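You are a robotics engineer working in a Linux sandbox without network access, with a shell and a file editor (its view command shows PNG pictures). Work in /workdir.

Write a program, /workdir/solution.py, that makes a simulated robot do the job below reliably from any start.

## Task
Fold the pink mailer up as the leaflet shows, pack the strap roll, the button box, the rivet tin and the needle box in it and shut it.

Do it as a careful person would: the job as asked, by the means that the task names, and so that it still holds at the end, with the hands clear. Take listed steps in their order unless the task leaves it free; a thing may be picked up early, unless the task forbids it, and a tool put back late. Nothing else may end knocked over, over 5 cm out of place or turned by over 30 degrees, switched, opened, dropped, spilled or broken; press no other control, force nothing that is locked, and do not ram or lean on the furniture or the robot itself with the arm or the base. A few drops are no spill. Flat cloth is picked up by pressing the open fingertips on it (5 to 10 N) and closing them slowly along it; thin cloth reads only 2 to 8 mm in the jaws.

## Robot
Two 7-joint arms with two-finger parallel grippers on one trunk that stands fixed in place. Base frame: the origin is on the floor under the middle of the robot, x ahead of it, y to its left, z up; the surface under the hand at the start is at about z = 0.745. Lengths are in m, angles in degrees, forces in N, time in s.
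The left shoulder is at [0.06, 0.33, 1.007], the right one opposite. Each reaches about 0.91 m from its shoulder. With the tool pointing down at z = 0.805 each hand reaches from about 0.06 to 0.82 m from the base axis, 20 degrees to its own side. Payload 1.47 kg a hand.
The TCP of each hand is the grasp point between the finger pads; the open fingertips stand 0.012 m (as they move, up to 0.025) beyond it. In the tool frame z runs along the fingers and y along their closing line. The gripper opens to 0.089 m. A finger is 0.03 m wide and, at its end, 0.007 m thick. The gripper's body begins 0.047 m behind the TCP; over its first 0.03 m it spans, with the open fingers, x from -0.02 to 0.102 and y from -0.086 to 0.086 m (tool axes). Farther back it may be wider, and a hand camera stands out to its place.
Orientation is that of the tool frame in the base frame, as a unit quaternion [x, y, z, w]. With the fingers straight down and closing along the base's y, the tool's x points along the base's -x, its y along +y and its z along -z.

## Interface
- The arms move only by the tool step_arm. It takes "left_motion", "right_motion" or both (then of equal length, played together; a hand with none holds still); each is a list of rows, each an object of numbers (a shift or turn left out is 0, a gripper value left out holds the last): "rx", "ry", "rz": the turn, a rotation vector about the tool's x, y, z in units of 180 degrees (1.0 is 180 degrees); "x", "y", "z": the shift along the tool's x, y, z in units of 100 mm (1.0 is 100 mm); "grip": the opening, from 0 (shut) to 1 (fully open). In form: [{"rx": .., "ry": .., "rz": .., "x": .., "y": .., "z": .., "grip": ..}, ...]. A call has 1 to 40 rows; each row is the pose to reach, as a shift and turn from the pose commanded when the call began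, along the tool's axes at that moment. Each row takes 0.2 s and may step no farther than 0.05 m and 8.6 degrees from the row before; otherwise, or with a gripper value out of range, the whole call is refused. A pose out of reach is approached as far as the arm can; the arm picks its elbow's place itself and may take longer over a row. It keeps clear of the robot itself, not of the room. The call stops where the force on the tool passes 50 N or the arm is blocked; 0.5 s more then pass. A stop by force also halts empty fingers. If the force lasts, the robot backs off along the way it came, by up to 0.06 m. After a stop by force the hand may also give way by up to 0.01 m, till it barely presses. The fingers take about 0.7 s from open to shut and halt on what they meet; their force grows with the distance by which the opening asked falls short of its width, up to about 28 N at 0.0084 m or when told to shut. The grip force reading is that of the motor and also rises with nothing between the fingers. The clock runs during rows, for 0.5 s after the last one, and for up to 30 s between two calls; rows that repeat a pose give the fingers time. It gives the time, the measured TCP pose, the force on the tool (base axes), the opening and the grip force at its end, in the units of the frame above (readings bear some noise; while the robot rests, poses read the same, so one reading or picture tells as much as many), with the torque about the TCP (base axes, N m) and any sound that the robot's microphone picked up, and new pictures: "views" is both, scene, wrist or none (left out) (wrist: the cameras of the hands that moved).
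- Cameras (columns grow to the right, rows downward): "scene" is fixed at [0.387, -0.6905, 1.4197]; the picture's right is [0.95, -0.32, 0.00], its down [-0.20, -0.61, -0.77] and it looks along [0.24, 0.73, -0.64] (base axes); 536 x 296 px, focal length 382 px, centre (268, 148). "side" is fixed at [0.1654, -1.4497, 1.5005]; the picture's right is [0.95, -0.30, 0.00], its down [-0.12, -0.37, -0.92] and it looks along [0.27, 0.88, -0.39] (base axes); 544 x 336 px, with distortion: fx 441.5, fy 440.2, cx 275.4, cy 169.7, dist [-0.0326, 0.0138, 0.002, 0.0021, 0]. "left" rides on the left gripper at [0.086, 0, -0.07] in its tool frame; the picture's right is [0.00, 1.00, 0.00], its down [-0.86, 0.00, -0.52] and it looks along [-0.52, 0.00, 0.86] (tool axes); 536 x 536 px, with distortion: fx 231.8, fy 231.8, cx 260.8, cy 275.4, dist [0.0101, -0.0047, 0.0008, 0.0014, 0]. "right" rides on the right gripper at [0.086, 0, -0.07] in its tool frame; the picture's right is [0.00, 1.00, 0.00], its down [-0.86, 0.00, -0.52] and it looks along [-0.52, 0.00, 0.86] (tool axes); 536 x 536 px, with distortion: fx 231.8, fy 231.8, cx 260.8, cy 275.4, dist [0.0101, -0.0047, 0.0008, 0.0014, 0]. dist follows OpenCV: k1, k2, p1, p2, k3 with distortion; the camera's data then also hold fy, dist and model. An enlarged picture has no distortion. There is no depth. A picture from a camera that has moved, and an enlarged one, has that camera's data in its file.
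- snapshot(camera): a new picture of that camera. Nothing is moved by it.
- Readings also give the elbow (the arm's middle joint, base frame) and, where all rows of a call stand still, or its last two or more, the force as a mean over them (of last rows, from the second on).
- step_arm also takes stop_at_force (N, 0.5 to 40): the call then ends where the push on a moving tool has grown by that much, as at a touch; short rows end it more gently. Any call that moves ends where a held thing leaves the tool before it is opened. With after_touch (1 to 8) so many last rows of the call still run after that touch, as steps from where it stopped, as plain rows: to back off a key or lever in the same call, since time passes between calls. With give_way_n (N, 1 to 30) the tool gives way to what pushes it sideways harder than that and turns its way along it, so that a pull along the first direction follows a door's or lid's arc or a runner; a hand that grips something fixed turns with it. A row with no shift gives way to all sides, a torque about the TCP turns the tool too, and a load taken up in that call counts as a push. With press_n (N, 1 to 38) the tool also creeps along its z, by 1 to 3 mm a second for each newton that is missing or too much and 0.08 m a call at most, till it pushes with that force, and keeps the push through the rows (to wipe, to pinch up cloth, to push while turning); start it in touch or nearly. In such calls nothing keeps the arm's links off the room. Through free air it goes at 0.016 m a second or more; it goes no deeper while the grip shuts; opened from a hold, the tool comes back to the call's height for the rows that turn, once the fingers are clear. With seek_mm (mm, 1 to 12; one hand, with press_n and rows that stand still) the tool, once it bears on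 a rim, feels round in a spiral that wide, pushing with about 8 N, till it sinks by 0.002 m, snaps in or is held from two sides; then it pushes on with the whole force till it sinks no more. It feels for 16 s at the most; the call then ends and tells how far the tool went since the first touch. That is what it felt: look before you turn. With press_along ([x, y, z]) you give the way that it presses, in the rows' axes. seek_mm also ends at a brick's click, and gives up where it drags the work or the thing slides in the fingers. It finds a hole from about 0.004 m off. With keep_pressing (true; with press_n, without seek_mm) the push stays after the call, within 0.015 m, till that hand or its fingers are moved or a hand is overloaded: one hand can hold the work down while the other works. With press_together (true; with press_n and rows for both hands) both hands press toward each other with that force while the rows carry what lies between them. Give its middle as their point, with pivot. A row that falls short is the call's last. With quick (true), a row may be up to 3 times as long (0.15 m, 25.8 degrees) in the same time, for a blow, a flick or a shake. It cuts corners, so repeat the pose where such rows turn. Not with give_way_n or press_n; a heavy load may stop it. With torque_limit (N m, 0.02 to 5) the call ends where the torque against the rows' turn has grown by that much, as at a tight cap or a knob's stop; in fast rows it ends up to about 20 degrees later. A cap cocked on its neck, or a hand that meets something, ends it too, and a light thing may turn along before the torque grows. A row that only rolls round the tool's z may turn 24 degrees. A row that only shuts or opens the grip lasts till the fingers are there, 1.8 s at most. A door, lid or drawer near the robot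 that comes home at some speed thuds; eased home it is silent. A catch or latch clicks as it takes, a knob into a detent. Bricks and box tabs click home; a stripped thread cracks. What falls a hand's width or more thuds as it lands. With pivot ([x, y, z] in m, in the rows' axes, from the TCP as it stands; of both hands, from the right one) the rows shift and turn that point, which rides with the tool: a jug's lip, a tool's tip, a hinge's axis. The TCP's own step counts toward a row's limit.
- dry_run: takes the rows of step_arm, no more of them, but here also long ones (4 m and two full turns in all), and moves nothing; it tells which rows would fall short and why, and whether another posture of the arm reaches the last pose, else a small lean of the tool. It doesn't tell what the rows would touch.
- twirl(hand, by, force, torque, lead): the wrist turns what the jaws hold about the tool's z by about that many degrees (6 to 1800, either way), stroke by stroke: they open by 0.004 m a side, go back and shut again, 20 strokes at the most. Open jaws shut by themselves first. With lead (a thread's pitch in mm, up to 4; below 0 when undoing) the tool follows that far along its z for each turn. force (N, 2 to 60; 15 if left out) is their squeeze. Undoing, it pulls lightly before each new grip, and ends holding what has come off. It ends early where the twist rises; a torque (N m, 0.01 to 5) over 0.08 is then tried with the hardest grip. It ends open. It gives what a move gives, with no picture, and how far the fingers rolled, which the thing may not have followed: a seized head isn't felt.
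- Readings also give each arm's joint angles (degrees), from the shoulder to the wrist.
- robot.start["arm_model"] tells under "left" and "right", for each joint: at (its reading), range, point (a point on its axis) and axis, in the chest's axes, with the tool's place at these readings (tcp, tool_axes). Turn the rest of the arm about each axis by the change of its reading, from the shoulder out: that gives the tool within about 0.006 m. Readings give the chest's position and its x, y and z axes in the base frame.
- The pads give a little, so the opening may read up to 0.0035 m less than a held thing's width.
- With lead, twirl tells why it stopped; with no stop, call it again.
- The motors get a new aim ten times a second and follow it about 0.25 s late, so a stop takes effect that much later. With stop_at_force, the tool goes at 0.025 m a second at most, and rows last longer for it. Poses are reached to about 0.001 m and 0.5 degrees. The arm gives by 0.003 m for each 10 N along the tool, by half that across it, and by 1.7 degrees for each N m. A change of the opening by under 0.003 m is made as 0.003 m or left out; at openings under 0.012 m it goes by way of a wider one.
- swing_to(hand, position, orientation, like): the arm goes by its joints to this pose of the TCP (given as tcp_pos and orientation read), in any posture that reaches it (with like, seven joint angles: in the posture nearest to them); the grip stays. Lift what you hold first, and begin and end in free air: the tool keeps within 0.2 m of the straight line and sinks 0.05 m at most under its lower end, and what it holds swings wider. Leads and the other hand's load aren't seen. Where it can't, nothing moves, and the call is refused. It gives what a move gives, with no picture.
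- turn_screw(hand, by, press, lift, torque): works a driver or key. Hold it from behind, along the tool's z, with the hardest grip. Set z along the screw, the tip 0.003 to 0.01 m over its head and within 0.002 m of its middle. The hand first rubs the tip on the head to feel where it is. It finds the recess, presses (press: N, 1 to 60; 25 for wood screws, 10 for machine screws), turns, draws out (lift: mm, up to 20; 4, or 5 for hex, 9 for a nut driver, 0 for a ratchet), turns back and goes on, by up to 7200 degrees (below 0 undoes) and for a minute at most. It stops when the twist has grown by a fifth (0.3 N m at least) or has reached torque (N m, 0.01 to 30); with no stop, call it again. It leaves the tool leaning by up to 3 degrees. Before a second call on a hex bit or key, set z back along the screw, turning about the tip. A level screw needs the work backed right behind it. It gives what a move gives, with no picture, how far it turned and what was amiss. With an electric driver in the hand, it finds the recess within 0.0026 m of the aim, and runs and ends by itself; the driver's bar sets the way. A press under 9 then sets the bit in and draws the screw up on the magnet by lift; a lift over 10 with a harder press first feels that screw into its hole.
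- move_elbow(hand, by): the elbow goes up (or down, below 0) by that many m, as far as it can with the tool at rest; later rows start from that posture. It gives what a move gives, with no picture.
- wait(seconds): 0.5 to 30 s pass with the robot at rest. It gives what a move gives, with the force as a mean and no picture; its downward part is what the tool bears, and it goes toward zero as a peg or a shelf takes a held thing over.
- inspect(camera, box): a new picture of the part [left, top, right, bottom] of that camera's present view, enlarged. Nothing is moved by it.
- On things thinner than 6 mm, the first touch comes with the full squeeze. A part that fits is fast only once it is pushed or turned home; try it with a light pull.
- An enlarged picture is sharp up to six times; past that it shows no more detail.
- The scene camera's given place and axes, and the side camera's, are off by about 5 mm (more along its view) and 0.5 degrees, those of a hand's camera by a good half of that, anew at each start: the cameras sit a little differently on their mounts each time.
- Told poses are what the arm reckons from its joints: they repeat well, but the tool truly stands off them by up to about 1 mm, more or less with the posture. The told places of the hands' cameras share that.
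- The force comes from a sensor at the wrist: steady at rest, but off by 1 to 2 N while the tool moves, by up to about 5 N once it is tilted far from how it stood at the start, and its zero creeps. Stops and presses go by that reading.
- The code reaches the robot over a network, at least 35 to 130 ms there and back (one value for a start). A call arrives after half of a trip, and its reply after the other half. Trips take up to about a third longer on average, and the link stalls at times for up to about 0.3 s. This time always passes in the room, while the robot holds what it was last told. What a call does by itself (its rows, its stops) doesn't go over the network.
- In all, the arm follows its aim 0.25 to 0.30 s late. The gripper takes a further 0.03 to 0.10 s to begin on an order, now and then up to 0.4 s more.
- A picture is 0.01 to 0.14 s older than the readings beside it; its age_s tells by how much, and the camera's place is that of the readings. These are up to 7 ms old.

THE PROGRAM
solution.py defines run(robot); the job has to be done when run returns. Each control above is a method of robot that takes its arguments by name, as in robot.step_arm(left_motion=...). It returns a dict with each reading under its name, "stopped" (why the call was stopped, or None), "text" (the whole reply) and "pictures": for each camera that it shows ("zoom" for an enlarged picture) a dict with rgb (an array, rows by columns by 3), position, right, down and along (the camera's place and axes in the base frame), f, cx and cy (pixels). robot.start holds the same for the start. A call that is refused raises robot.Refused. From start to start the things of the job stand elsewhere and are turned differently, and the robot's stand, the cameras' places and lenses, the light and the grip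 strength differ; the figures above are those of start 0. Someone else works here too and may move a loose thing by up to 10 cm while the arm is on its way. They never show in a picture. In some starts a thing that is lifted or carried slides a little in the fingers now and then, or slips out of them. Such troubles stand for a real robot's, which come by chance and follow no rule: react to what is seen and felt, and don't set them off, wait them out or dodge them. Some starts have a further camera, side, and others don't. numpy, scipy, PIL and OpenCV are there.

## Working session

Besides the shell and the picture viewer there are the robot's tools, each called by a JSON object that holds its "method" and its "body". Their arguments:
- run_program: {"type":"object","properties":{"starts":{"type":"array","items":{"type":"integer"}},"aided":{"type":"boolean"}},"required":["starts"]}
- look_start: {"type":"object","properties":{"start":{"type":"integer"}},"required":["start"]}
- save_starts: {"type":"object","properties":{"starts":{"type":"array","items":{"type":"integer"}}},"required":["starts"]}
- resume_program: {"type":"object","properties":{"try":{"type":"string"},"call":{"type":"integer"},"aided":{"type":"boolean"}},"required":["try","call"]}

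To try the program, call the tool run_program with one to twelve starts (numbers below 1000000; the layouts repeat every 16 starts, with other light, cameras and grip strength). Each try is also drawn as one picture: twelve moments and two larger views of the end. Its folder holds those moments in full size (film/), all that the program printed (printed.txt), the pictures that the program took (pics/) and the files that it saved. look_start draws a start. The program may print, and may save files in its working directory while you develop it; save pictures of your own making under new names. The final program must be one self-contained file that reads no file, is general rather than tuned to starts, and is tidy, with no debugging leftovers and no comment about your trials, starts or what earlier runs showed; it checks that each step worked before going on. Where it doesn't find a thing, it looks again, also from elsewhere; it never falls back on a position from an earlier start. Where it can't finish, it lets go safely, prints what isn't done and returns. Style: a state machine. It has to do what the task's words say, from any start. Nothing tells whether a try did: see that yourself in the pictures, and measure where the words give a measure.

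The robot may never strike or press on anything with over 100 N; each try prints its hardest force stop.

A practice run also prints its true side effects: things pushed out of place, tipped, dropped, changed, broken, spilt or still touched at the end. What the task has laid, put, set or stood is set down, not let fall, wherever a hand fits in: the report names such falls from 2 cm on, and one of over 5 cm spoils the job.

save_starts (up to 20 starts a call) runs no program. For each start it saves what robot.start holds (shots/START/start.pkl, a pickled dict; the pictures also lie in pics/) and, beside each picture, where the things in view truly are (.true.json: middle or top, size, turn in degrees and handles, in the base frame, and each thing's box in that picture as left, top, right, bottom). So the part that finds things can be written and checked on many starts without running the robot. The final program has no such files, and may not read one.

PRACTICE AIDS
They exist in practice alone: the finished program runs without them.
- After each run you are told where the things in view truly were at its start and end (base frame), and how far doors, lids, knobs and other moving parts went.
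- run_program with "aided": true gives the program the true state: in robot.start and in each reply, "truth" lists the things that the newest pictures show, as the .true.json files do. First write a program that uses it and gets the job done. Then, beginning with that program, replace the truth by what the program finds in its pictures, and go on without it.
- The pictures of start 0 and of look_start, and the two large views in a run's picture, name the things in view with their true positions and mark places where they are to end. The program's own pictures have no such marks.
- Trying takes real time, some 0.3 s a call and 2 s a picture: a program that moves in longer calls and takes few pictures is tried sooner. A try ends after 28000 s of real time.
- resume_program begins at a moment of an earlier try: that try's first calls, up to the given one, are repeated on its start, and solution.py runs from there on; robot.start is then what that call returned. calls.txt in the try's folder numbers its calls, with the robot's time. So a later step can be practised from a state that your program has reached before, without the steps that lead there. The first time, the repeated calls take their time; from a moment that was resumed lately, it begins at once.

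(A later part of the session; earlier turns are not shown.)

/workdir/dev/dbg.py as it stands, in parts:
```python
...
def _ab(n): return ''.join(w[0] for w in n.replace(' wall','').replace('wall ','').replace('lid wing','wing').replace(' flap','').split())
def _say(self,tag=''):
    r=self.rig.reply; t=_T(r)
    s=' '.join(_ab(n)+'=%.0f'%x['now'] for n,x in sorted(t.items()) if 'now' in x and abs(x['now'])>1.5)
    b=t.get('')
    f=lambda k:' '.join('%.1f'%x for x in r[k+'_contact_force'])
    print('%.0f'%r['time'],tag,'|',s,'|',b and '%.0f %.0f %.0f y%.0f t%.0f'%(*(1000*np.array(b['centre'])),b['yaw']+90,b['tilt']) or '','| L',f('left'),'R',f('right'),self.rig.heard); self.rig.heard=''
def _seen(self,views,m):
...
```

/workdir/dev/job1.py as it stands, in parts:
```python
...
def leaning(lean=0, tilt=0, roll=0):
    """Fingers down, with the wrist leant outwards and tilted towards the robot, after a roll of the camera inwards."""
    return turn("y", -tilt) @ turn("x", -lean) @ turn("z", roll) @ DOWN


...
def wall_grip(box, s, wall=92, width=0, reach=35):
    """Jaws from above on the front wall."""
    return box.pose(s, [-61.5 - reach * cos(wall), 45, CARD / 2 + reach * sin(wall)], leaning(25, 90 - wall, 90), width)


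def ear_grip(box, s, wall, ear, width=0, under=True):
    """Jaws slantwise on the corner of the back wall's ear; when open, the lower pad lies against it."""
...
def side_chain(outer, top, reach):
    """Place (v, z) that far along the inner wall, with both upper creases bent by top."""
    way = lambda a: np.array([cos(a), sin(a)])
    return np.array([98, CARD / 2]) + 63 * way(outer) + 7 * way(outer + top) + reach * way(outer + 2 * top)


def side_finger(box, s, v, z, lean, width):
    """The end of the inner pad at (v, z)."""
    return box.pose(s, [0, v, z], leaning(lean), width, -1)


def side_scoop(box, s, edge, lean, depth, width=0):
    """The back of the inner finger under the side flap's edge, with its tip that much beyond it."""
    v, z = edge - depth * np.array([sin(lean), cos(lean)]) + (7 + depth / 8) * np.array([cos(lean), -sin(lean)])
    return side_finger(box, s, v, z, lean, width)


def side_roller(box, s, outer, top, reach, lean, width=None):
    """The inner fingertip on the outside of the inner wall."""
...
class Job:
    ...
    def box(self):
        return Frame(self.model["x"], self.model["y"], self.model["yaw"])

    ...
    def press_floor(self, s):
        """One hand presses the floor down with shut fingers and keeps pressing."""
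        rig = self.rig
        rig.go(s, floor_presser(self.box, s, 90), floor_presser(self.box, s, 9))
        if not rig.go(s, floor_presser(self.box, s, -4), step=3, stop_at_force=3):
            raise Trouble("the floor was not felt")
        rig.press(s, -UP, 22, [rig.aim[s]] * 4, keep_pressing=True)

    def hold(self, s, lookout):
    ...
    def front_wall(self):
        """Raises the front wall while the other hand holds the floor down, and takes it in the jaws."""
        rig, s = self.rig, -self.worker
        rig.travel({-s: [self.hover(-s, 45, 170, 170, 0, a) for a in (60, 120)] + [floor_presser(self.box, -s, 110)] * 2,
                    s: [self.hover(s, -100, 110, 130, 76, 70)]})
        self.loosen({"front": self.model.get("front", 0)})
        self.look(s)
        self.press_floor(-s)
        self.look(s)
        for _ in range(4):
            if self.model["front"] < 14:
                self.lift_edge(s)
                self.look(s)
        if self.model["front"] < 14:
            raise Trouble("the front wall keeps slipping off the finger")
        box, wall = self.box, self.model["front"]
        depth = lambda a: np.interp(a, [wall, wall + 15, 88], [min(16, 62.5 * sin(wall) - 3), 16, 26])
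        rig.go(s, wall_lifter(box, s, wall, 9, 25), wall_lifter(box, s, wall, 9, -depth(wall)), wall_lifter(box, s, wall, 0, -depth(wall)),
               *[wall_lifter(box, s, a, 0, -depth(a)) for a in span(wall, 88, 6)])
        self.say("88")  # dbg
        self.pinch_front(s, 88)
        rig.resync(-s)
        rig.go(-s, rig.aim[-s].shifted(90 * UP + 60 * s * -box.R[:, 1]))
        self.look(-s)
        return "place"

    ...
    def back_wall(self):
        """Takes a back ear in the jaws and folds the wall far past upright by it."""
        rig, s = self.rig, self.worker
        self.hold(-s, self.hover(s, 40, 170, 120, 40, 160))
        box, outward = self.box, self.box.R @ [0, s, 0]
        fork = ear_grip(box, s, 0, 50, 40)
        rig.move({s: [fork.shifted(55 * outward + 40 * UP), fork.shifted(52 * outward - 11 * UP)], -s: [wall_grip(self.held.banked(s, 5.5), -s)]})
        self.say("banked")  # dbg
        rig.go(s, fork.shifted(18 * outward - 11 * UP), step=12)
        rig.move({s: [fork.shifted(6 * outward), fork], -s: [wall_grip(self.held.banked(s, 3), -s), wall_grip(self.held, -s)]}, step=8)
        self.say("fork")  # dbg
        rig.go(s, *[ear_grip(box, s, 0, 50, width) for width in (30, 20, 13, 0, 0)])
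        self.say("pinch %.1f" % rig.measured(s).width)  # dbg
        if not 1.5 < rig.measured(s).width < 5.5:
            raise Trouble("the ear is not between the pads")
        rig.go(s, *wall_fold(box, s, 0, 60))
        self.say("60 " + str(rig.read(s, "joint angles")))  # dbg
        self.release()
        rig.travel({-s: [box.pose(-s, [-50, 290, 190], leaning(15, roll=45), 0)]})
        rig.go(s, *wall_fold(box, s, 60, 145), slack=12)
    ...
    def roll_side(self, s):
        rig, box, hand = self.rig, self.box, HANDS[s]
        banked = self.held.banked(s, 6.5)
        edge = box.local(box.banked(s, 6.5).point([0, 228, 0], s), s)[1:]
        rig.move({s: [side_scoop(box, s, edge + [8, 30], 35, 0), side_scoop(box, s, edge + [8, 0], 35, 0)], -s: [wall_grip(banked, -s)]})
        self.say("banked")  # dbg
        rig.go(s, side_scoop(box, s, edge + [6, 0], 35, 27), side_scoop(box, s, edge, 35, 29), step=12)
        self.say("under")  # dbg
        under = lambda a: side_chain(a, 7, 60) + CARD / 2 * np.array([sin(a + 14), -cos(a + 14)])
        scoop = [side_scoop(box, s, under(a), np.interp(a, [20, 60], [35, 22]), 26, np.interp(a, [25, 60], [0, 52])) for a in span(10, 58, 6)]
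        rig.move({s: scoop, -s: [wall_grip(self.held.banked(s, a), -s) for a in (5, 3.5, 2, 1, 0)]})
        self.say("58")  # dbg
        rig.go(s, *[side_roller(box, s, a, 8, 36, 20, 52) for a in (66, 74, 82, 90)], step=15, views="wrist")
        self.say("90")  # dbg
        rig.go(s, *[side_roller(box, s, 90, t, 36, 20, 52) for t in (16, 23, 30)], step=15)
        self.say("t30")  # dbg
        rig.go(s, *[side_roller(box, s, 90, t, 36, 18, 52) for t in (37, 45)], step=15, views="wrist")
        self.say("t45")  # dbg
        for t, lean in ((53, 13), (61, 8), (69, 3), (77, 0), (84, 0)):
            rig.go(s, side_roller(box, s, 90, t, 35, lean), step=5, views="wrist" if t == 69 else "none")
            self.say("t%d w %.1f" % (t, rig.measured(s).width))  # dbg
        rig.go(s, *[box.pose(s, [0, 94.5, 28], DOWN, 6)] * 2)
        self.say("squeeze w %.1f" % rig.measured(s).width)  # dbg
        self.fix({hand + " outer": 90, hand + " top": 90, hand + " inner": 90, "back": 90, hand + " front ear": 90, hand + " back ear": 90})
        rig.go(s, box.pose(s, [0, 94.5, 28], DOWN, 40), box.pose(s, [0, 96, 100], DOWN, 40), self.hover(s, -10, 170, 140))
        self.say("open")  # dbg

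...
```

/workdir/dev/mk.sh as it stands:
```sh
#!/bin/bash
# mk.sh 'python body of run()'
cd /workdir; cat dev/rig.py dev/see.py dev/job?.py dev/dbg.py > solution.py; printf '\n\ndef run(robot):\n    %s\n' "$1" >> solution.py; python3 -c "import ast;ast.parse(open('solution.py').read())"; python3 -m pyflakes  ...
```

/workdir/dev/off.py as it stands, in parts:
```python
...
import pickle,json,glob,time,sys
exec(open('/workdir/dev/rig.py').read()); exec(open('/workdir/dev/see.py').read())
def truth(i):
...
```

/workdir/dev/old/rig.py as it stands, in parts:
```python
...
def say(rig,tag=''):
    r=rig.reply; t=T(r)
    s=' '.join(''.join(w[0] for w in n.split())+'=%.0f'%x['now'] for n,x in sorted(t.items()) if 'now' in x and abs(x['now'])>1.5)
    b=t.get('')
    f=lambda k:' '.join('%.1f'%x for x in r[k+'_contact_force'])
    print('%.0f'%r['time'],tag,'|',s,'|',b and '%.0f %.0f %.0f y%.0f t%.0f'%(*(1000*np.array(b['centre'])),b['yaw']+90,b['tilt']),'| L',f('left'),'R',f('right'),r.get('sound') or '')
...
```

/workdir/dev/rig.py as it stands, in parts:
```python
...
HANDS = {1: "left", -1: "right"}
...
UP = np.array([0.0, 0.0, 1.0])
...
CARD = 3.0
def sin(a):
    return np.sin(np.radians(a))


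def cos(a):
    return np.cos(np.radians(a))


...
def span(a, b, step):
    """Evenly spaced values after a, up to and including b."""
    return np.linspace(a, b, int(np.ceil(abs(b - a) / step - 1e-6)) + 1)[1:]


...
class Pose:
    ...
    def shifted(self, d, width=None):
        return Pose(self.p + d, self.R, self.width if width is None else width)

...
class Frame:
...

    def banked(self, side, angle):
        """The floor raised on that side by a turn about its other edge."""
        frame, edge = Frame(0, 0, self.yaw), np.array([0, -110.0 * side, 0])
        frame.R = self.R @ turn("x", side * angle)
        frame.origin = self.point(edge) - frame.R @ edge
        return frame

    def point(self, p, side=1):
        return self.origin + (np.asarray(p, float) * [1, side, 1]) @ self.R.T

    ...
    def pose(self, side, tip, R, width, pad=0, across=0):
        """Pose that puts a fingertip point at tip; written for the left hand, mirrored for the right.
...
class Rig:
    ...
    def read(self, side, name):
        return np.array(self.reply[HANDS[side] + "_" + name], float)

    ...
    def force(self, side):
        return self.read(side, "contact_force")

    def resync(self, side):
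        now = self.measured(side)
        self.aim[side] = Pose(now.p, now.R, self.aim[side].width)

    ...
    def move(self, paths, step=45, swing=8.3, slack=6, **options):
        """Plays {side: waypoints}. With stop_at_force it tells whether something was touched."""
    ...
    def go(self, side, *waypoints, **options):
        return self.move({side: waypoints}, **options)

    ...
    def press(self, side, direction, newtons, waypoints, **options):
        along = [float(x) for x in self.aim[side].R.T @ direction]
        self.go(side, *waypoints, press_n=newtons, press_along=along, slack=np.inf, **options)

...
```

{"method": "run_program", "body": {"starts": [10,3], "aided": true}}

```text
start 10: the program ran to its end; ended at 79 s after 44 calls; force stops 0; side effects: none; picture: runs/027_start10/film.png
truly, at the start (base frame, m): pink mailer middle [0.395, 0.012, 0.746], turned -97.0 degrees; strap roll middle [0.51, 0.338, 0.76], turned -92.0 degrees; pink mailer inside top [0.399, 0.011, 0.748], turned -97.0 degrees; button box middle [0.421, 0.345, 0.759], turned -97.0 degrees; rivet tin middle [0.495, -0.32, 0.759], turned -92.0 degrees; needle box middle [0.406, -0.312, 0.758], turned -97.0 degrees; pink mailer right inner wall middle [0.37, -0.186, 0.746], turned to 0.0 degrees (shut 90.0, open 0.0); pink mailer right wall top middle [0.374, -0.152, 0.746], turned to 0.0 degrees (shut 90.0, open 0.0); pink mailer right back ear middle [0.47, -0.121, 0.746], turned to 0.0 degrees (shut 90.0, open 0.0); pink mailer right outer wall middle [0.378, -0.117, 0.746], turned to 0.0 degrees (shut 90.0, open 0.0); notions tray middle [0.45, -0.316, 0.75], turned -95.0 degrees; pink mailer right lid wing middle [0.565, -0.121, 0.746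], turned to 0.0 degrees (shut 90.0, open 0.0); pink mailer right front ear middle [0.288, -0.098, 0.746], turned to -0.0 degrees (shut 90.0, open 0.0); pink mailer left outer wall middle [0.412, 0.141, 0.746], turned to 0.0 degrees (shut 90.0, open 0.0); pink mailer left front ear middle [0.32, 0.145, 0.746], turned to -0.0 degrees (shut 90.0, open 0.0); pink mailer back wall middle [0.487, 0.0, 0.746], turned to -0.0 degrees (shut 90.0, open 0.0)
truly, at the end (base frame, m): pink mailer middle [0.437, 0.018, 0.747], turned -93.0 degrees; strap roll middle [0.51, 0.338, 0.76], turned -92.0 degrees; pink mailer inside top [0.441, 0.018, 0.748], turned -93.0 degrees; button box middle [0.421, 0.345, 0.759], turned -97.0 degrees; rivet tin middle [0.495, -0.32, 0.759], turned -92.0 degrees; needle box middle [0.406, -0.312, 0.758], turned -97.0 degrees; pink mailer right lid wing middle [0.511, -0.097, 0.869], turned to 1.3 degrees (shut 90.0, open 0.0); pink mailer right front ear middle [0.362, -0.1, 0.776], turned to -0.0 degrees (shut 90.0, open 0.0); pink mailer right wall top middle [0.428, -0.147, 0.747], turned to 0.9 degrees (shut 90.0, open 0.0); pink mailer right back ear middle [0.499, -0.108, 0.776], turned to -5.1 degrees (shut 90.0, open 0.0); pink mailer right inner wall middle [0.427, -0.181, 0.747], turned to 0.0 degrees (shut 90.0, open 0.0); pink mailer right outer wall middle [0.43, -0.112, 0.747], turned to -0.1 degrees (shut 90.0, open 0.0); pink mailer left front ear middle [0.375, 0.144, 0.776], turned to 0.0 degrees (shut 90.0, open 0.0); pink mailer left lid wing middle [0.524, 0.124, 0.869], turned to 0.4 degrees (shut 90.0, open 0.0); pink mailer lid middle [0.518, 0.014, 0.868], turned to 0.0 degrees (shut 90.0, open 0.0); pink mailer left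 inner wall middle [0.448, 0.217, 0.747], turned to -0.0 degrees (shut 90.0, open 0.0)
truly, parts that move: pink mailer right inner wall turns from 90 (shut) to 0 (open) degrees: 0 at the start, 0 to 0 on the way, 0 at the end; pink mailer right wall top turns from 90 (shut) to 0 (open) degrees: 0 at the start, 0 to 1.6 on the way, 0.9 at the end; pink mailer right back ear turns from 90 (shut) to 0 (open) degrees: 0 at the start, -5.1 to 0.2 on the way, -5.1 at the end; pink mailer right outer wall turns from 90 (shut) to 0 (open) degrees: 0 at the start, -0.1 to 2.3 on the way, -0.1 at the end; pink mailer right lid wing turns from 90 (shut) to 0 (open) degrees: 0 at the start, 0 to 1.3 on the way, 1.3 at the end; pink mailer right front ear turns from 90 (shut) to 0 (open) degrees: -0 at the start, -0 to -0 on the way, -0 at the end; pink mailer left outer wall turns from 90 (shut) to 0 (open) degrees: 0 at the start, 0 to 0.6 on the way, 0.6 at the end; pink mailer left front ear turns from 90 (shut) to 0 (open) degrees: -0 at the start, -0 to -0 on the way, 0 at the end
== survey 0.0
2 SEEN 392.4 10.8 y-7.5  mis 0.00 |  | 395 12 746 y-7 t0 | L 0.2 0.1 0.5 R 0.0 0.1 -0.1 
2 SEEN 394.9 11.9 y-7.4  mis 0.00 |  | 395 12 746 y-7 t0 | L 0.2 0.1 0.5 R 0.0 0.1 -0.1 
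   goal [440.          14.87583498 745.        ] 249.0
== front_wall 1.6
9 SEEN 393.9 10.5 y-7.3 f=-0 mis 0.00 |  | 395 12 746 y-7 t0 | L 0.4 0.3 -0.2 R 0.3 -0.2 -0.1 
13 SEEN 394.9 10.1 y-7.4 f=-1 mis 0.00 |  | 396 11 746 y-7 t0 | L -7.1 5.0 21.9 R 0.0 -0.2 -0.2 
19 edge [ 9.5 -1.1 -0.5][-10.3  -0.9   0.7] |  | 403 10 746 y-7 t0 | L 1.6 2.7 21.5 R -10.3 0.4 0.7 
21 lifted [-10.4  -1.4  -1.1] | f=8 | 405 9 746 y-7 t0 | L 2.5 2.1 22.2 R -10.5 0.0 -1.1 
22 lifted [-12.   -2.1   0.5] | f=24 | 406 9 746 y-7 t0 | L 4.5 1.2 21.1 R -12.2 -0.5 0.5 
24 lifted [-10.3   1.4   6.7] | f=51 | 406 9 746 y-7 t0 | L 5.1 0.5 20.5 R -10.0 2.7 6.7 
26 SEEN 405.1 7.3 y-6.6 f=21 mis 0.00 | f=21 | 406 9 746 y-7 t0 | L 3.8 2.0 22.2 R 0.6 0.1 0.0 
30 88 | f=84 | 406 9 746 y-6 t0 | L 3.9 1.2 21.7 R -3.1 0.9 1.3 
32 pinch 3.2 | f=87 | 406 9 746 y-6 t0 | L 4.1 1.2 21.8 R 0.7 0.8 1.4 
34 SEEN 405.9 7.8 y-6.5 f=92 mis 0.00 | f=91 | 406 9 747 y-6 t0 | L 0.0 0.1 -0.4 R -0.6 -0.3 2.3 
== place 33.7
35 SEEN 406.8 8.5 y-6.4 f=90 mis 0.00 | f=91 | 406 9 746 y-6 t0 | L 0.0 0.4 0.0 R -0.5 -0.4 3.7 
39 over [ 41.4  36.3 -23.3 106.3  50.   82.3 -88.8] | f=132 | 440 16 746 y0 t0 | L 0.3 0.3 0.3 R 0.1 0.6 4.1 
== back_wall 45.2
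46 SEEN 441.6 15.9 y-0.2 f=90 mis 0.00 | f=92 | 441 16 747 y0 t0 | L 0.4 0.0 -0.2 R 0.1 -0.2 4.3 
49 banked | f=92 ro=2 rt=2 | 440 15 754 y0 t4 | L 0.4 0.2 0.1 R -0.8 0.7 3.1 
52 fork | f=92 lbe=49 | 441 16 747 y0 t0 | L 0.2 1.1 -0.2 R 0.6 -1.1 2.8 
53 pinch 2.8 | f=92 lbe=50 | 441 16 747 y0 t0 | L 0.7 0.2 2.2 R 0.7 -1.6 2.8 
56 60 [  15.3   23.7  -13.6  125.2   70.5   60.2 -104.5] | f=92 lbe=22 | 441 16 747 y0 t0 | L 1.3 0.3 2.7 R 0.6 -0.7 2.2 
65 over [ -73.7   63.1   63.6  149.9  -32.4   -2.9 -131.8] | b=142 f=75 lbe=-21 | 443 16 748 y-1 t1 | L 2.6 -0.2 7.4 R -0.1 0.1 0.0 
74 off | b=81 lbe=3 | 437 18 747 y-3 t0 | L 0.4 0.7 -0.1 R 0.2 -0.1 0.0 
79 SEEN 437.5 18.7 y-3.2 b=80 f=74 lbe=4 lfe=-1 l=1 rbe=-2 rfe=-0 mis 0.00 | rbe=-5 | 437 18 747 y-3 t0 | L 0.5 -0.4 0.0 R 0.3 -0.1 0.0

start 3: the program ran to its end; ended at 53 s after 37 calls; force stops 0; side effects: order box front is still touched; picture: runs/027_start3/film.png
truly, at the start (base frame, m): pink mailer middle [0.449, -0.065, 0.746], turned -57.0 degrees; strap roll middle [0.55, 0.288, 0.76], turned -72.0 degrees; pink mailer inside top [0.453, -0.063, 0.748], turned -57.0 degrees; button box middle [0.463, 0.264, 0.759], turned -77.0 degrees; rivet tin middle [0.552, -0.401, 0.759], turned -74.0 degrees; needle box middle [0.464, -0.421, 0.758], turned -80.0 degrees; pink mailer left back ear middle [0.461, 0.088, 0.746], turned to 0.0 degrees (shut 90.0, open 0.0); pink mailer left inner wall middle [0.342, 0.103, 0.746], turned to 0.0 degrees (shut 90.0, open 0.0); pink mailer left wall top middle [0.361, 0.074, 0.746], turned to 0.0 degrees (shut 90.0, open 0.0); pink mailer left lid wing middle [0.546, 0.128, 0.746], turned to 0.0 degrees (shut 90.0, open 0.0); pink mailer left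 outer wall middle [0.38, 0.045, 0.746], turned to 0.0 degrees (shut 90.0, open 0.0); trim tray middle [0.507, 0.276, 0.75], turned -74.0 degrees; pink mailer back wall middle [0.528, -0.015, 0.746], turned to -0.0 degrees (shut 90.0, open 0.0); pink mailer lid middle [0.605, 0.034, 0.746], turned to -0.0 degrees (shut 90.0, open 0.0); pink mailer left front ear middle [0.306, -0.011, 0.746], turned to -0.0 degrees (shut 90.0, open 0.0); pink mailer right front ear middle [0.438, -0.217, 0.746], turned to -0.0 degrees (shut 90.0, open 0.0)
truly, at the end (base frame, m): pink mailer middle [0.44, -0.083, 0.747], turned -91.0 degrees; strap roll middle [0.55, 0.288, 0.76], turned -72.0 degrees; pink mailer inside top [0.444, -0.083, 0.748], turned -91.0 degrees; button box middle [0.463, 0.264, 0.759], turned -77.0 degrees; rivet tin middle [0.552, -0.401, 0.759], turned -74.0 degrees; needle box middle [0.464, -0.421, 0.758], turned -80.0 degrees; pink mailer right back ear middle [0.53, -0.206, 0.747], turned to 0.6 degrees (shut 90.0, open 0.0); pink mailer front wall middle [0.38, -0.082, 0.778], turned to 92.0 degrees (shut 90.0, open 0.0); pink mailer left front ear middle [0.381, 0.04, 0.777], turned to 0.0 degrees (shut 90.0, open 0.0); pink mailer right lid wing middle [0.624, -0.195, 0.747], turned to 0.4 degrees (shut 90.0, open 0.0); pink mailer left outer wall middle [0.442, 0.047, 0.747], turned to 0.3 degrees (shut 90.0, open 0.0); pink mailer right outer wall middle [0.438, -0.213, 0.747], turned to 0.5 degrees (shut 90.0, open 0.0); pink mailer right wall top middle [0.438, -0.248, 0.747], turned to -0.0 degrees (shut 90.0, open 0.0); pink mailer left wall top middle [0.442, 0.082, 0.747], turned to -0.0 degrees (shut 90.0, open 0.0); pink mailer right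 inner wall middle [0.437, -0.282, 0.747], turned to -0.0 degrees (shut 90.0, open 0.0); pink mailer back wall middle [0.533, -0.084, 0.747], turned to -0.0 degrees (shut 90.0, open 0.0)
truly, parts that move: pink mailer left back ear turns from 90 (shut) to 0 (open) degrees: 0 at the start, 0 to 0.1 on the way, 0.1 at the end; pink mailer left inner wall turns from 90 (shut) to 0 (open) degrees: 0 at the start, 0 to 0 on the way, -0 at the end; pink mailer left wall top turns from 90 (shut) to 0 (open) degrees: 0 at the start, 0 to 0 on the way, -0 at the end; pink mailer left lid wing turns from 90 (shut) to 0 (open) degrees: 0 at the start, 0 to 0 on the way, 0 at the end; pink mailer left outer wall turns from 90 (shut) to 0 (open) degrees: 0 at the start, 0 to 0.4 on the way, 0.3 at the end; pink mailer back wall turns from 90 (shut) to 0 (open) degrees: -0 at the start, -0 to 0.9 on the way, -0 at the end; pink mailer lid turns from 90 (shut) to 0 (open) degrees: -0 at the start, -0 to -0 on the way, 0 at the end; pink mailer left front ear turns from 90 (shut) to 0 (open) degrees: -0 at the start, -0 to -0 on the way, 0 at the end
== survey 0.0
2 SEEN 451.7 -64.4 y32.1  mis 0.01 |  | 449 -65 746 y33 t0 | L 0.0 0.0 -0.1 R 0.2 -0.5 0.0 
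2 SEEN 451.0 -65.4 y32.7  mis 0.00 |  | 449 -65 746 y33 t0 | L 0.0 0.0 -0.1 R 0.2 -0.5 0.0 
   goal [440.         -80.39932342 745.        ] 300.0
== front_wall 1.6
8 SEEN 450.6 -65.5 y32.7 f=4 mis 0.00 |  | 449 -65 746 y33 t0 | L 0.1 0.0 0.0 R 0.3 0.4 0.4 
13 SEEN 451.1 -65.2 y32.8 f=2 mis 0.00 |  | 450 -65 746 y33 t0 | L 0.1 -0.1 0.1 R -7.0 -5.8 22.8 
19 edge [7.6 0.6 0. ][-10.3   1.8   0.9] |  | 456 -61 746 y32 t0 | L -9.6 -4.1 0.9 R 1.5 0.0 21.1 
20 lifted [-11.2   0.3  -0.7] | f=7 | 456 -61 746 y32 t0 | L -9.6 -5.8 -0.7 R 2.8 1.3 20.7 
22 lifted [-11.8   0.3   0.3] | f=22 | 457 -60 746 y32 t0 | L -10.1 -6.1 0.3 R 3.7 1.5 21.9 
24 lifted [-11.4  -0.3   6. ] | f=50 | 457 -60 746 y32 t0 | L -9.4 -6.4 6.0 R 3.8 1.5 22.1 
25 SEEN 458.3 -60.6 y32.0 f=22 mis 0.00 | f=20 | 457 -60 746 y32 t0 | L -0.1 -0.1 0.4 R 3.5 1.4 22.5 
29 88 | f=85 | 457 -60 746 y32 t0 | L -1.8 -2.2 0.6 R 3.6 1.6 22.0 
31 pinch 2.7 | f=88 | 457 -60 746 y32 t0 | L -3.2 1.0 3.7 R 3.6 1.6 22.1 
33 SEEN 462.8 -60.6 y31.8 f=95 mis 0.00 | f=91 | 459 -60 747 y32 t0 | L 0.2 0.7 4.4 R 0.7 -0.2 0.2 
== place 33.0
35 SEEN 462.4 -60.6 y31.5 f=90 mis 0.00 | f=91 | 458 -60 747 y32 t0 | L 1.1 0.3 6.6 R 0.5 -0.7 -0.3 
39 over [-14.4  53.   51.3 103.1   4.4  61.5 -52.5] | f=132 | 437 -80 746 y-1 t0 | L -0.5 1.6 7.3 R 0.3 0.0 -0.3 
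== back_wall 45.3
46 SEEN 442.2 -83.4 y-0.4 f=91 mis 0.00 | f=92 | 439 -81 747 y0 t0 | L -0.1 0.8 7.3 R 0.2 -0.3 -0.1 
49 banked | f=91 | 439 -77 748 y-1 t1 | L 0.2 0.2 0.3 R 1.0 0.0 0.8 
52 fork | f=92 | 440 -83 747 y-1 t0 | L 0.1 1.3 6.9 R 1.1 0.1 0.1 
53 pinch 0.0 | f=92 | 440 -83 747 y-1 t0 | L -0.1 1.3 7.1 R 0.8 0.0 0.2 
TROUBLE the ear is not between the pads
53  | f=92 | 440 -83 747 y-1 t0 | L -0.1 1.3 7.1 R 0.8 0.0 0.2
```

```bash
cd /workdir; python3 - <<'EOF'
p='/workdir/dev/rig.py'; s=open(p).read()
a=s.index('    def banked'); b=s.index('    def point')
s=s[:a]+s[b:]
open(p,'w').write(s)
p='/workdir/dev/job1.py'; s=open(p).read()
s=s.replace('''        fork = ear_grip(box, s, 0, 50, 40)
        rig.move({s: [fork.shifted(55 * outward + 40 * UP), fork.shifted(52 * outward - 11 * UP)], -s: [wall_grip(self.held.banked(s, 5.5), -s)]})
        self.say("banked")  # dbg
        rig.go(s, fork.shifted(18 * outward - 11 * UP), step=12)
        rig.move({s: [fork.shifted(6 * outward), fork], -s: [wall_grip(self.held.banked(s, 3), -s), wall_grip(self.held, -s)]}, step=8)
        self.say("fork")  # dbg
        rig.go(s, *[ear_grip(box, s, 0, 50, width) for width in (30, 20, 13, 0, 0)])''','''        fork = ear_grip(box, s, 0, 50, 56)
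        rig.move({s: [fork.shifted(55 * outward + 40 * UP), fork.shifted(52 * outward - 11 * UP)], -s: [wall_grip(self.held, -s, 66).shifted(12 * UP)]})
        self.say("hoisted")  # dbg
        rig.go(s, fork.shifted(14 * outward - 11 * UP), step=12)
        rig.move({s: [fork.shifted(5 * outward - 3 * UP), fork], -s: [wall_grip(self.held, -s, 72), wall_grip(self.held, -s)]}, step=8, swing=5)
        self.say("fork")  # dbg
        rig.go(s, *[ear_grip(box, s, 0, 50, width) for width in (43, 30, 20, 13, 0, 0)])''')
s=s.replace('''def side_finger(box, s, v, z, lean, width):
    """The end of the inner pad at (v, z)."""
    return box.pose(s, [0, v, z], leaning(lean), width, -1)''','''def side_finger(box, s, v, z, lean, width, u=0):
    """The end of the inner pad at (v, z)."""
    return box.pose(s, [u, v, z], leaning(lean), width, -1)''')
s=s.replace("    return side_finger(box, s, v, z, lean, width)\n\n\ndef side_roller","    return side_finger(box, s, v, z, lean, width, np.interp(edge[1], [50, 110], [-30, 0]))\n\n\ndef side_roller")
a=s.index('        banked = self.held.banked(s, 6.5)'); b=s.index('        self.say("58")')
s=s[:a]+'''        edge, slack = np.array([228, 38]), 90 if self.model.get(HANDS[-s] + " inner") else 74
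        rig.move({s: [side_scoop(box, s, edge + [8, 30], 35, 0), side_scoop(box, s, edge + [8, 0], 35, 0)],
                  -s: [wall_grip(self.held, -s, slack).shifted(38 * UP)]})
        self.say("hoisted")  # dbg
        rig.go(s, side_scoop(box, s, edge + [8, 0], 35, 27), side_scoop(box, s, edge, 35, 28), step=12)
        self.say("under")  # dbg
        under = lambda a: side_chain(a, 7, 60) + CARD / 2 * np.array([sin(a + 14), -cos(a + 14)])
        scoop = [side_scoop(box, s, under(a), np.interp(a, [20, 60], [35, 22]), 26, np.interp(a, [25, 60], [0, 52])) for a in span(8, 58, 5)]
        rig.move({s: scoop, -s: [wall_grip(self.held, -s, 92 + t * (slack - 92)).shifted(38 * t * UP) for t in span(1, 0, .25)]})
'''+s[b:]
open(p,'w').write(s)
EOF
dev/mk.sh "drive(robot,until='pack')"
```

```text
(no output)
```

{"method": "run_program", "body": {"starts": [3], "aided": true}}

```text
start 3: the program ran to its end; ended at 54 s after 37 calls; force stops 0; side effects: order box front is still touched; picture: runs/028_start3/film.png
truly, at the start (base frame, m): pink mailer middle [0.449, -0.065, 0.746], turned -57.0 degrees; strap roll middle [0.55, 0.288, 0.76], turned -72.0 degrees; pink mailer inside top [0.453, -0.063, 0.748], turned -57.0 degrees; button box middle [0.463, 0.264, 0.759], turned -77.0 degrees; rivet tin middle [0.552, -0.401, 0.759], turned -74.0 degrees; needle box middle [0.464, -0.421, 0.758], turned -80.0 degrees; pink mailer left back ear middle [0.461, 0.088, 0.746], turned to 0.0 degrees (shut 90.0, open 0.0); pink mailer left inner wall middle [0.342, 0.103, 0.746], turned to 0.0 degrees (shut 90.0, open 0.0); pink mailer left wall top middle [0.361, 0.074, 0.746], turned to 0.0 degrees (shut 90.0, open 0.0); pink mailer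 left lid wing middle [0.546, 0.128, 0.746], turned to 0.0 degrees (shut 90.0, open 0.0); pink mailer left outer wall middle [0.38, 0.045, 0.746], turned to 0.0 degrees (shut 90.0, open 0.0); trim tray middle [0.507, 0.276, 0.75], turned -74.0 degrees; pink mailer back wall middle [0.528, -0.015, 0.746], turned to -0.0 degrees (shut 90.0, open 0.0); pink mailer lid middle [0.605, 0.034, 0.746], turned to -0.0 degrees (shut 90.0, open 0.0); pink mailer left front ear middle [0.306, -0.011, 0.746], turned to -0.0 degrees (shut 90.0, open 0.0); pink mailer right front ear middle [0.438, -0.217, 0.746], turned to -0.0 degrees (shut 90.0, open 0.0)
truly, at the end (base frame, m): pink mailer middle [0.439, -0.082, 0.746], turned -90.0 degrees; strap roll middle [0.55, 0.288, 0.76], turned -72.0 degrees; pink mailer inside top [0.443, -0.082, 0.748], turned -90.0 degrees; button box middle [0.463, 0.264, 0.759], turned -77.0 degrees; rivet tin middle [0.552, -0.401, 0.759], turned -74.0 degrees; needle box middle [0.464, -0.421, 0.758], turned -80.0 degrees; pink mailer right back ear middle [0.53, -0.205, 0.747], turned to 0.2 degrees (shut 90.0, open 0.0); pink mailer front wall middle [0.379, -0.081, 0.778], turned to 92.0 degrees (shut 90.0, open 0.0); pink mailer left front ear middle [0.38, 0.041, 0.777], turned to 0.0 degrees (shut 90.0, open 0.0); pink mailer right lid wing middle [0.624, -0.194, 0.747], turned to 0.1 degrees (shut 90.0, open 0.0); pink mailer left outer wall middle [0.44, 0.048, 0.747], turned to 0.1 degrees (shut 90.0, open 0.0); pink mailer right outer wall middle [0.438, -0.212, 0.747], turned to 0.1 degrees (shut 90.0, open 0.0); pink mailer right wall top middle [0.438, -0.246, 0.747], turned to -0.0 degrees (shut 90.0, open 0.0); pink mailer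 left wall top middle [0.441, 0.083, 0.747], turned to -0.0 degrees (shut 90.0, open 0.0); pink mailer right inner wall middle [0.438, -0.281, 0.747], turned to -0.0 degrees (shut 90.0, open 0.0); pink mailer back wall middle [0.533, -0.082, 0.747], turned to -0.0 degrees (shut 90.0, open 0.0)
truly, parts that move: pink mailer left back ear turns from 90 (shut) to 0 (open) degrees: 0 at the start, 0 to 0.1 on the way, 0.1 at the end; pink mailer left inner wall turns from 90 (shut) to 0 (open) degrees: 0 at the start, 0 to 0 on the way, -0 at the end; pink mailer left wall top turns from 90 (shut) to 0 (open) degrees: 0 at the start, 0 to 0 on the way, -0 at the end; pink mailer left lid wing turns from 90 (shut) to 0 (open) degrees: 0 at the start, 0 to 0 on the way, 0 at the end; pink mailer left outer wall turns from 90 (shut) to 0 (open) degrees: 0 at the start, 0 to 0.1 on the way, 0.1 at the end; pink mailer back wall turns from 90 (shut) to 0 (open) degrees: -0 at the start, -0 to 0.2 on the way, -0 at the end; pink mailer lid turns from 90 (shut) to 0 (open) degrees: -0 at the start, -0 to -0 on the way, 0 at the end; pink mailer left front ear turns from 90 (shut) to 0 (open) degrees: -0 at the start, -0 to -0 on the way, 0 at the end
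== survey 0.0
2 SEEN 451.7 -64.4 y32.1  mis 0.01 |  | 449 -65 746 y33 t0 | L 0.0 -0.1 -0.1 R 0.4 -0.4 -0.1 
2 SEEN 451.4 -65.7 y32.7  mis 0.00 |  | 449 -65 746 y33 t0 | L 0.0 -0.1 -0.1 R 0.4 -0.4 -0.1 
   goal [440.         -80.68132302 745.        ] 300.0
== front_wall 1.6
9 SEEN 450.9 -64.9 y32.9 f=2 mis 0.00 |  | 449 -65 746 y33 t0 | L -0.2 0.1 0.1 R 0.7 -0.1 0.2 
13 SEEN 451.5 -64.6 y32.9 f=2 mis 0.00 |  | 450 -65 746 y33 t0 | L -0.1 0.0 0.1 R -6.8 -5.7 22.7 
18 edge [ 7.   0.4 -0.1][-10.5   1.7   0.7] |  | 455 -61 746 y32 t0 | L -9.7 -4.3 0.7 R 1.6 -0.3 20.9 
20 lifted [-10.6   0.6  -0.8] | f=7 | 456 -60 746 y32 t0 | L -9.2 -5.3 -0.8 R 2.9 1.5 22.0 
22 lifted [-12.1   0.9   0.3] | f=23 | 457 -60 746 y32 t0 | L -10.7 -5.8 0.3 R 3.7 1.8 21.6 
23 lifted [-9.6 -0.3  6.1] | f=51 | 457 -60 746 y32 t0 | L -7.9 -5.5 6.1 R 4.2 1.8 21.0 
25 SEEN 457.2 -59.8 y32.3 f=23 mis 0.00 | f=21 | 457 -60 746 y32 t0 | L 0.0 -0.1 0.2 R 2.6 0.7 22.7 
29 88 | f=84 | 457 -60 746 y32 t0 | L -1.1 -2.9 0.3 R 2.7 1.0 22.6 
31 pinch 3.3 | f=87 | 457 -60 746 y32 t0 | L -0.8 0.1 4.5 R 2.9 1.0 22.6 
33 SEEN 459.6 -61.1 y31.9 f=96 mis 0.00 | f=92 | 457 -60 747 y32 t0 | L 0.3 -0.1 3.7 R 0.6 0.3 -0.3 
== place 32.9
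34 SEEN 460.3 -61.9 y31.6 f=90 mis 0.00 | f=92 | 457 -60 747 y32 t0 | L 0.0 0.7 5.6 R 0.4 -0.2 -0.1 
39 over [-14.4  52.9  51.3 103.2   4.5  61.3 -52.5] | f=132 | 437 -81 746 y-1 t0 | L -0.4 0.8 5.7 R -0.2 0.0 -0.1 
== back_wall 44.9
46 SEEN 442.3 -83.5 y-0.4 f=91 mis 0.00 | f=92 | 439 -81 747 y0 t0 | L 1.0 -1.4 6.2 R -0.1 -0.3 -0.3 
49 hoisted | f=64 | 439 -81 754 y0 t2 | L 0.4 0.5 -0.4 R 1.0 -0.1 -0.5 
52 fork | f=92 | 439 -82 747 y0 t0 | L 1.2 -1.1 4.1 R 0.9 0.0 0.1 
54 pinch 0.0 | f=92 | 439 -82 747 y-1 t0 | L 0.0 1.7 6.3 R 0.8 0.1 0.3 
TROUBLE the ear is not between the pads
54  | f=92 | 439 -82 747 y-1 t0 | L 0.0 1.7 6.3 R 0.8 0.1 0.3
```

```bash
cd /workdir; sed -i 's/wall_grip(self.held, -s, 66).shifted(12 \* UP)/wall_grip(self.held, -s, 59).shifted(26 * UP)/; s/-s: \[wall_grip(self.held, -s, 72), wall_grip(self.held, -s)\]/-s: [wall_grip(self.held, -s, 64).shifted(10 * UP), wall_grip(self.held, -s)]/; s/90 if self.model.get(HANDS\[-s\] + " inner") else 74/90 if self.model.get(HANDS[-s] + " inner") else 68/' dev/job1.py
python3 - <<'EOF'
p='/workdir/dev/job1.py'; s=open(p).read()
s=s.replace('self.say("hoisted")  # dbg','self.say("hoisted",1)  # dbg')
open(p,'w').write(s)
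p='/workdir/dev/dbg.py'; s=open(p).read()
s=s.replace("def _say(self,tag=''):","def _say(self,tag='',z=0):").replace("    b=t.get('')\n","    b=t.get('')\n    if z: s+=' Z '+' '.join(_ab(n)+'=%.0f'%(1000*x['centre'][2]-746.5) for n,x in sorted(t.items()) if 'now' in x and _ab(n) in('lbe','rbe','li','ri','t','b'))\n")
open(p,'w').write(s)
EOF
dev/mk.sh "drive(robot,until='pack')"
```

```text
(no output)
```

{"method": "run_program", "body": {"starts": [3], "aided": true}}

```text
start 3: the program ran to its end; ended at 19 s after 15 calls; force stops 1, the hardest at 50 N; side effects: order box is still touched; picture: runs/029_start3/film.png
truly, at the start (base frame, m): pink mailer middle [0.449, -0.065, 0.746], turned -57.0 degrees; strap roll middle [0.55, 0.288, 0.76], turned -72.0 degrees; pink mailer inside top [0.453, -0.063, 0.748], turned -57.0 degrees; button box middle [0.463, 0.264, 0.759], turned -77.0 degrees; rivet tin middle [0.552, -0.401, 0.759], turned -74.0 degrees; needle box middle [0.464, -0.421, 0.758], turned -80.0 degrees; pink mailer left back ear middle [0.461, 0.088, 0.746], turned to 0.0 degrees (shut 90.0, open 0.0); pink mailer left inner wall middle [0.342, 0.103, 0.746], turned to 0.0 degrees (shut 90.0, open 0.0); pink mailer left wall top middle [0.361, 0.074, 0.746], turned to 0.0 degrees (shut 90.0, open 0.0); pink mailer left lid wing middle [0.546, 0.128, 0.746], turned to 0.0 degrees (shut 90.0, open 0.0); pink mailer left outer wall middle [0.38, 0.045, 0.746], turned to 0.0 degrees (shut 90.0, open 0.0); trim tray middle [0.507, 0.276, 0.75], turned -74.0 degrees; pink mailer back wall middle [0.528, -0.015, 0.746], turned to -0.0 degrees (shut 90.0, open 0.0); pink mailer lid middle [0.605, 0.034, 0.746],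 turned to -0.0 degrees (shut 90.0, open 0.0); pink mailer left front ear middle [0.306, -0.011, 0.746], turned to -0.0 degrees (shut 90.0, open 0.0); pink mailer right front ear middle [0.438, -0.217, 0.746], turned to -0.0 degrees (shut 90.0, open 0.0)
truly, at the end (base frame, m): pink mailer middle [0.455, -0.062, 0.746], turned -58.0 degrees; strap roll middle [0.55, 0.288, 0.76], turned -72.0 degrees; pink mailer inside top [0.459, -0.06, 0.748], turned -58.0 degrees; button box middle [0.463, 0.264, 0.759], turned -77.0 degrees; rivet tin middle [0.552, -0.401, 0.759], turned -74.0 degrees; needle box middle [0.464, -0.421, 0.758], turned -80.0 degrees; pink mailer front wall middle [0.377, -0.111, 0.746], turned to -0.0 degrees (shut 90.0, open 0.0); pink mailer back wall middle [0.534, -0.012, 0.746], turned to 0.0 degrees (shut 90.0, open 0.0); pink mailer left front ear middle [0.313, -0.007, 0.747], turned to 0.0 degrees (shut 90.0, open 0.0); pink mailer right back ear middle [0.598, -0.117, 0.747], turned to 0.0 degrees (shut 90.0, open 0.0); pink mailer left outer wall middle [0.386, 0.048, 0.747], turned to 0.0 degrees (shut 90.0, open 0.0); pink mailer right outer wall middle [0.525, -0.172, 0.747], turned to 0.4 degrees (shut 90.0, open 0.0); pink mailer left back ear middle [0.468, 0.091, 0.747], turned to 0.1 degrees (shut 90.0, open 0.0); pink mailer lid middle [0.612, 0.036, 0.747], turned to 0.0 degrees (shut 90.0, open 0.0); pink mailer right front ear middle [0.443, -0.214, 0.747], turned to 0.0 degrees (shut 90.0, open 0.0); pink mailer left wall top middle [0.368, 0.078, 0.747], turned to -0.0 degrees (shut 90.0, open 0.0)
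truly, parts that move: pink mailer left back ear turns from 90 (shut) to 0 (open) degrees: 0 at the start, 0 to 0.1 on the way, 0.1 at the end; pink mailer left inner wall turns from 90 (shut) to 0 (open) degrees: 0 at the start, 0 to 0 on the way, 0 at the end; pink mailer left wall top turns from 90 (shut) to 0 (open) degrees: 0 at the start, 0 to 0 on the way, -0 at the end; pink mailer left lid wing turns from 90 (shut) to 0 (open) degrees: 0 at the start, 0 to 0 on the way, 0 at the end; pink mailer left outer wall turns from 90 (shut) to 0 (open) degrees: 0 at the start, 0 to 0 on the way, 0 at the end; pink mailer back wall turns from 90 (shut) to 0 (open) degrees: -0 at the start, -0 to -0 on the way, 0 at the end; pink mailer lid turns from 90 (shut) to 0 (open) degrees: -0 at the start, -0 to -0 on the way, 0 at the end; pink mailer left front ear turns from 90 (shut) to 0 (open) degrees: -0 at the start, -0 to -0 on the way, 0 at the end
== survey 0.0
2 SEEN 451.7 -64.4 y32.1  mis 0.01 |  | 449 -65 746 y33 t0 | L 0.0 -0.1 -0.1 R 0.4 -0.4 -0.1 
2 SEEN 451.4 -65.7 y32.7  mis 0.00 |  | 449 -65 746 y33 t0 | L 0.0 -0.1 -0.1 R 0.4 -0.4 -0.1 
   goal [440.         -80.68132302 745.        ] 300.0
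== front_wall 1.6
9 SEEN 450.7 -65.1 y32.8 f=3 mis 0.00 |  | 449 -65 746 y33 t0 | L 0.0 0.0 -0.1 R 0.0 -0.1 0.0 
13 SEEN 450.9 -64.9 y32.8 f=4 mis 0.00 |  | 450 -65 746 y33 t0 | L -0.2 0.1 0.1 R -5.7 -6.3 21.8 
   SHORT stopped in row 7 (right hand): the force on the tool passed its limit at 50 N (the readings are from after the stop); the commanded pose is now the measured one
TROUBLE a hand ran into something
18  |  | 455 -62 746 y32 t0 | L 0.0 -0.3 0.0 R -0.1 -0.1 2.5
```

```bash
cd /workdir; python3 - <<'EOF'
p='/workdir/dev/job1.py'; s=open(p).read()
s=s.replace('''        rig.press(s, -UP, 22, [rig.aim[s]] * 4, keep_pressing=True)
''','''        for _ in range(3):
            missing = 22 - rig.force(s)[2]
            if abs(missing) > 2.5:
                rig.go(s, rig.aim[s].shifted(-.27 * missing * UP), step=3)
                self.say("press")  # dbg
''').replace('"""One hand presses the floor down with shut fingers and keeps pressing."""','"""One hand presses the floor down with shut fingers."""')
s=s.replace('''        rig.resync(-s)
        rig.go(-s, rig.aim[-s].shifted(90 * UP + 60 * s * -box.R[:, 1]))''','''        rig.go(-s, rig.aim[-s].shifted(12 * UP), rig.aim[-s].shifted(90 * UP - 60 * s * box.R[:, 1]))''')
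open(p,'w').write(s)
EOF
dev/mk.sh "drive(robot,until='pack')"
```

```text
(no output)
```

{"method": "run_program", "body": {"starts": [3], "aided": true}}

```text
start 3: the program ran to its end; ended at 20 s after 17 calls; force stops 0; side effects: order box is still touched; order box front is still touched; picture: runs/030_start3/film.png
truly, at the start (base frame, m): pink mailer middle [0.449, -0.065, 0.746], turned -57.0 degrees; strap roll middle [0.55, 0.288, 0.76], turned -72.0 degrees; pink mailer inside top [0.453, -0.063, 0.748], turned -57.0 degrees; button box middle [0.463, 0.264, 0.759], turned -77.0 degrees; rivet tin middle [0.552, -0.401, 0.759], turned -74.0 degrees; needle box middle [0.464, -0.421, 0.758], turned -80.0 degrees; pink mailer left back ear middle [0.461, 0.088, 0.746], turned to 0.0 degrees (shut 90.0, open 0.0); pink mailer left inner wall middle [0.342, 0.103, 0.746], turned to 0.0 degrees (shut 90.0, open 0.0); pink mailer left wall top middle [0.361, 0.074, 0.746], turned to 0.0 degrees (shut 90.0, open 0.0); pink mailer left lid wing middle [0.546, 0.128, 0.746], turned to 0.0 degrees (shut 90.0, open 0.0); pink mailer left outer wall middle [0.38, 0.045, 0.746], turned to 0.0 degrees (shut 90.0, open 0.0); trim tray middle [0.507, 0.276, 0.75], turned -74.0 degrees; pink mailer back wall middle [0.528, -0.015, 0.746], turned to -0.0 degrees (shut 90.0, open 0.0); pink mailer lid middle [0.605, 0.034, 0.746], turned to -0.0 degrees (shut 90.0, open 0.0); pink mailer left front ear middle [0.306, -0.011, 0.746], turned to -0.0 degrees (shut 90.0, open 0.0); pink mailer right front ear middle [0.438, -0.217, 0.746], turned to -0.0 degrees (shut 90.0, open 0.0)
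truly, at the end (base frame, m): pink mailer middle [0.469, -0.053, 0.746], turned -58.0 degrees; strap roll middle [0.55, 0.288, 0.76], turned -72.0 degrees; pink mailer inside top [0.473, -0.051, 0.748], turned -58.0 degrees; button box middle [0.463, 0.264, 0.759], turned -77.0 degrees; rivet tin middle [0.552, -0.401, 0.759], turned -74.0 degrees; needle box middle [0.464, -0.421, 0.758], turned -80.0 degrees; pink mailer front wall middle [0.391, -0.102, 0.747], turned to 0.0 degrees (shut 90.0, open 0.0); pink mailer back wall middle [0.548, -0.004, 0.746], turned to 0.0 degrees (shut 90.0, open 0.0); pink mailer left front ear middle [0.327, 0.002, 0.747], turned to 0.0 degrees (shut 90.0, open 0.0); pink mailer right outer wall middle [0.538, -0.164, 0.746], turned to 0.0 degrees (shut 90.0, open 0.0); pink mailer left outer wall middle [0.401, 0.057, 0.746], turned to 0.0 degrees (shut 90.0, open 0.0); pink mailer right back ear middle [0.612, -0.109, 0.747], turned to 0.0 degrees (shut 90.0, open 0.0); pink mailer left back ear middle [0.483, 0.099, 0.747], turned to 0.0 degrees (shut 90.0, open 0.0); pink mailer right front ear middle [0.456, -0.206, 0.747], turned to 0.0 degrees (shut 90.0, open 0.0); pink mailer lid middle [0.626, 0.044, 0.747], turned to 0.0 degrees (shut 90.0, open 0.0); pink mailer left wall top middle [0.382, 0.087, 0.746], turned to 0.0 degrees (shut 90.0, open 0.0)
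truly, parts that move: pink mailer left back ear turns from 90 (shut) to 0 (open) degrees: 0 at the start, 0 to 0 on the way, 0 at the end; pink mailer left inner wall turns from 90 (shut) to 0 (open) degrees: 0 at the start, 0 to 0 on the way, 0 at the end; pink mailer left wall top turns from 90 (shut) to 0 (open) degrees: 0 at the start, 0 to 0 on the way, 0 at the end; pink mailer left lid wing turns from 90 (shut) to 0 (open) degrees: 0 at the start, 0 to 0 on the way, 0 at the end; pink mailer left outer wall turns from 90 (shut) to 0 (open) degrees: 0 at the start, 0 to 0 on the way, 0 at the end; pink mailer back wall turns from 90 (shut) to 0 (open) degrees: -0 at the start, -0 to -0 on the way, 0 at the end; pink mailer lid turns from 90 (shut) to 0 (open) degrees: -0 at the start, -0 to -0 on the way, 0 at the end; pink mailer left front ear turns from 90 (shut) to 0 (open) degrees: -0 at the start, -0 to -0 on the way, 0 at the end
== survey 0.0
2 SEEN 451.3 -64.0 y32.0  mis 0.01 |  | 449 -65 746 y33 t0 | L -0.1 -0.1 0.0 R 0.6 -0.3 0.1 
2 SEEN 450.2 -64.6 y32.7  mis 0.00 |  | 449 -65 746 y33 t0 | L -0.1 -0.1 0.0 R 0.6 -0.3 0.1 
   goal [440.         -76.59660929 745.        ] 300.0
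== front_wall 1.6
8 SEEN 450.0 -65.9 y32.6 f=4 mis 0.00 |  | 449 -65 746 y33 t0 | L 0.0 0.0 -0.1 R 0.5 0.1 -0.2 
12 press |  | 449 -65 746 y33 t0 | L 0.1 -0.1 0.0 R -3.0 -2.4 10.1 
13 press |  | 450 -65 746 y33 t0 | L 0.0 0.0 0.0 R -5.1 -4.3 16.3 
14 press |  | 450 -65 746 y33 t0 | L 0.0 -0.1 0.0 R -6.6 -5.4 20.4 
14 SEEN 450.3 -65.8 y32.7 f=4 mis 0.00 |  | 450 -65 746 y33 t0 | L 0.0 -0.1 0.0 R -6.6 -5.4 20.4 
20 edge [23.6  0.1  1.2][-3.  -0.1  0.1] |  | 469 -53 746 y32 t0 | L -2.5 -1.7 0.1 R 1.4 0.8 4.5 
TROUBLE the front wall's edge was not felt
20  |  | 469 -53 746 y32 t0 | L -2.5 -1.7 0.1 R 1.4 0.8 4.5
```

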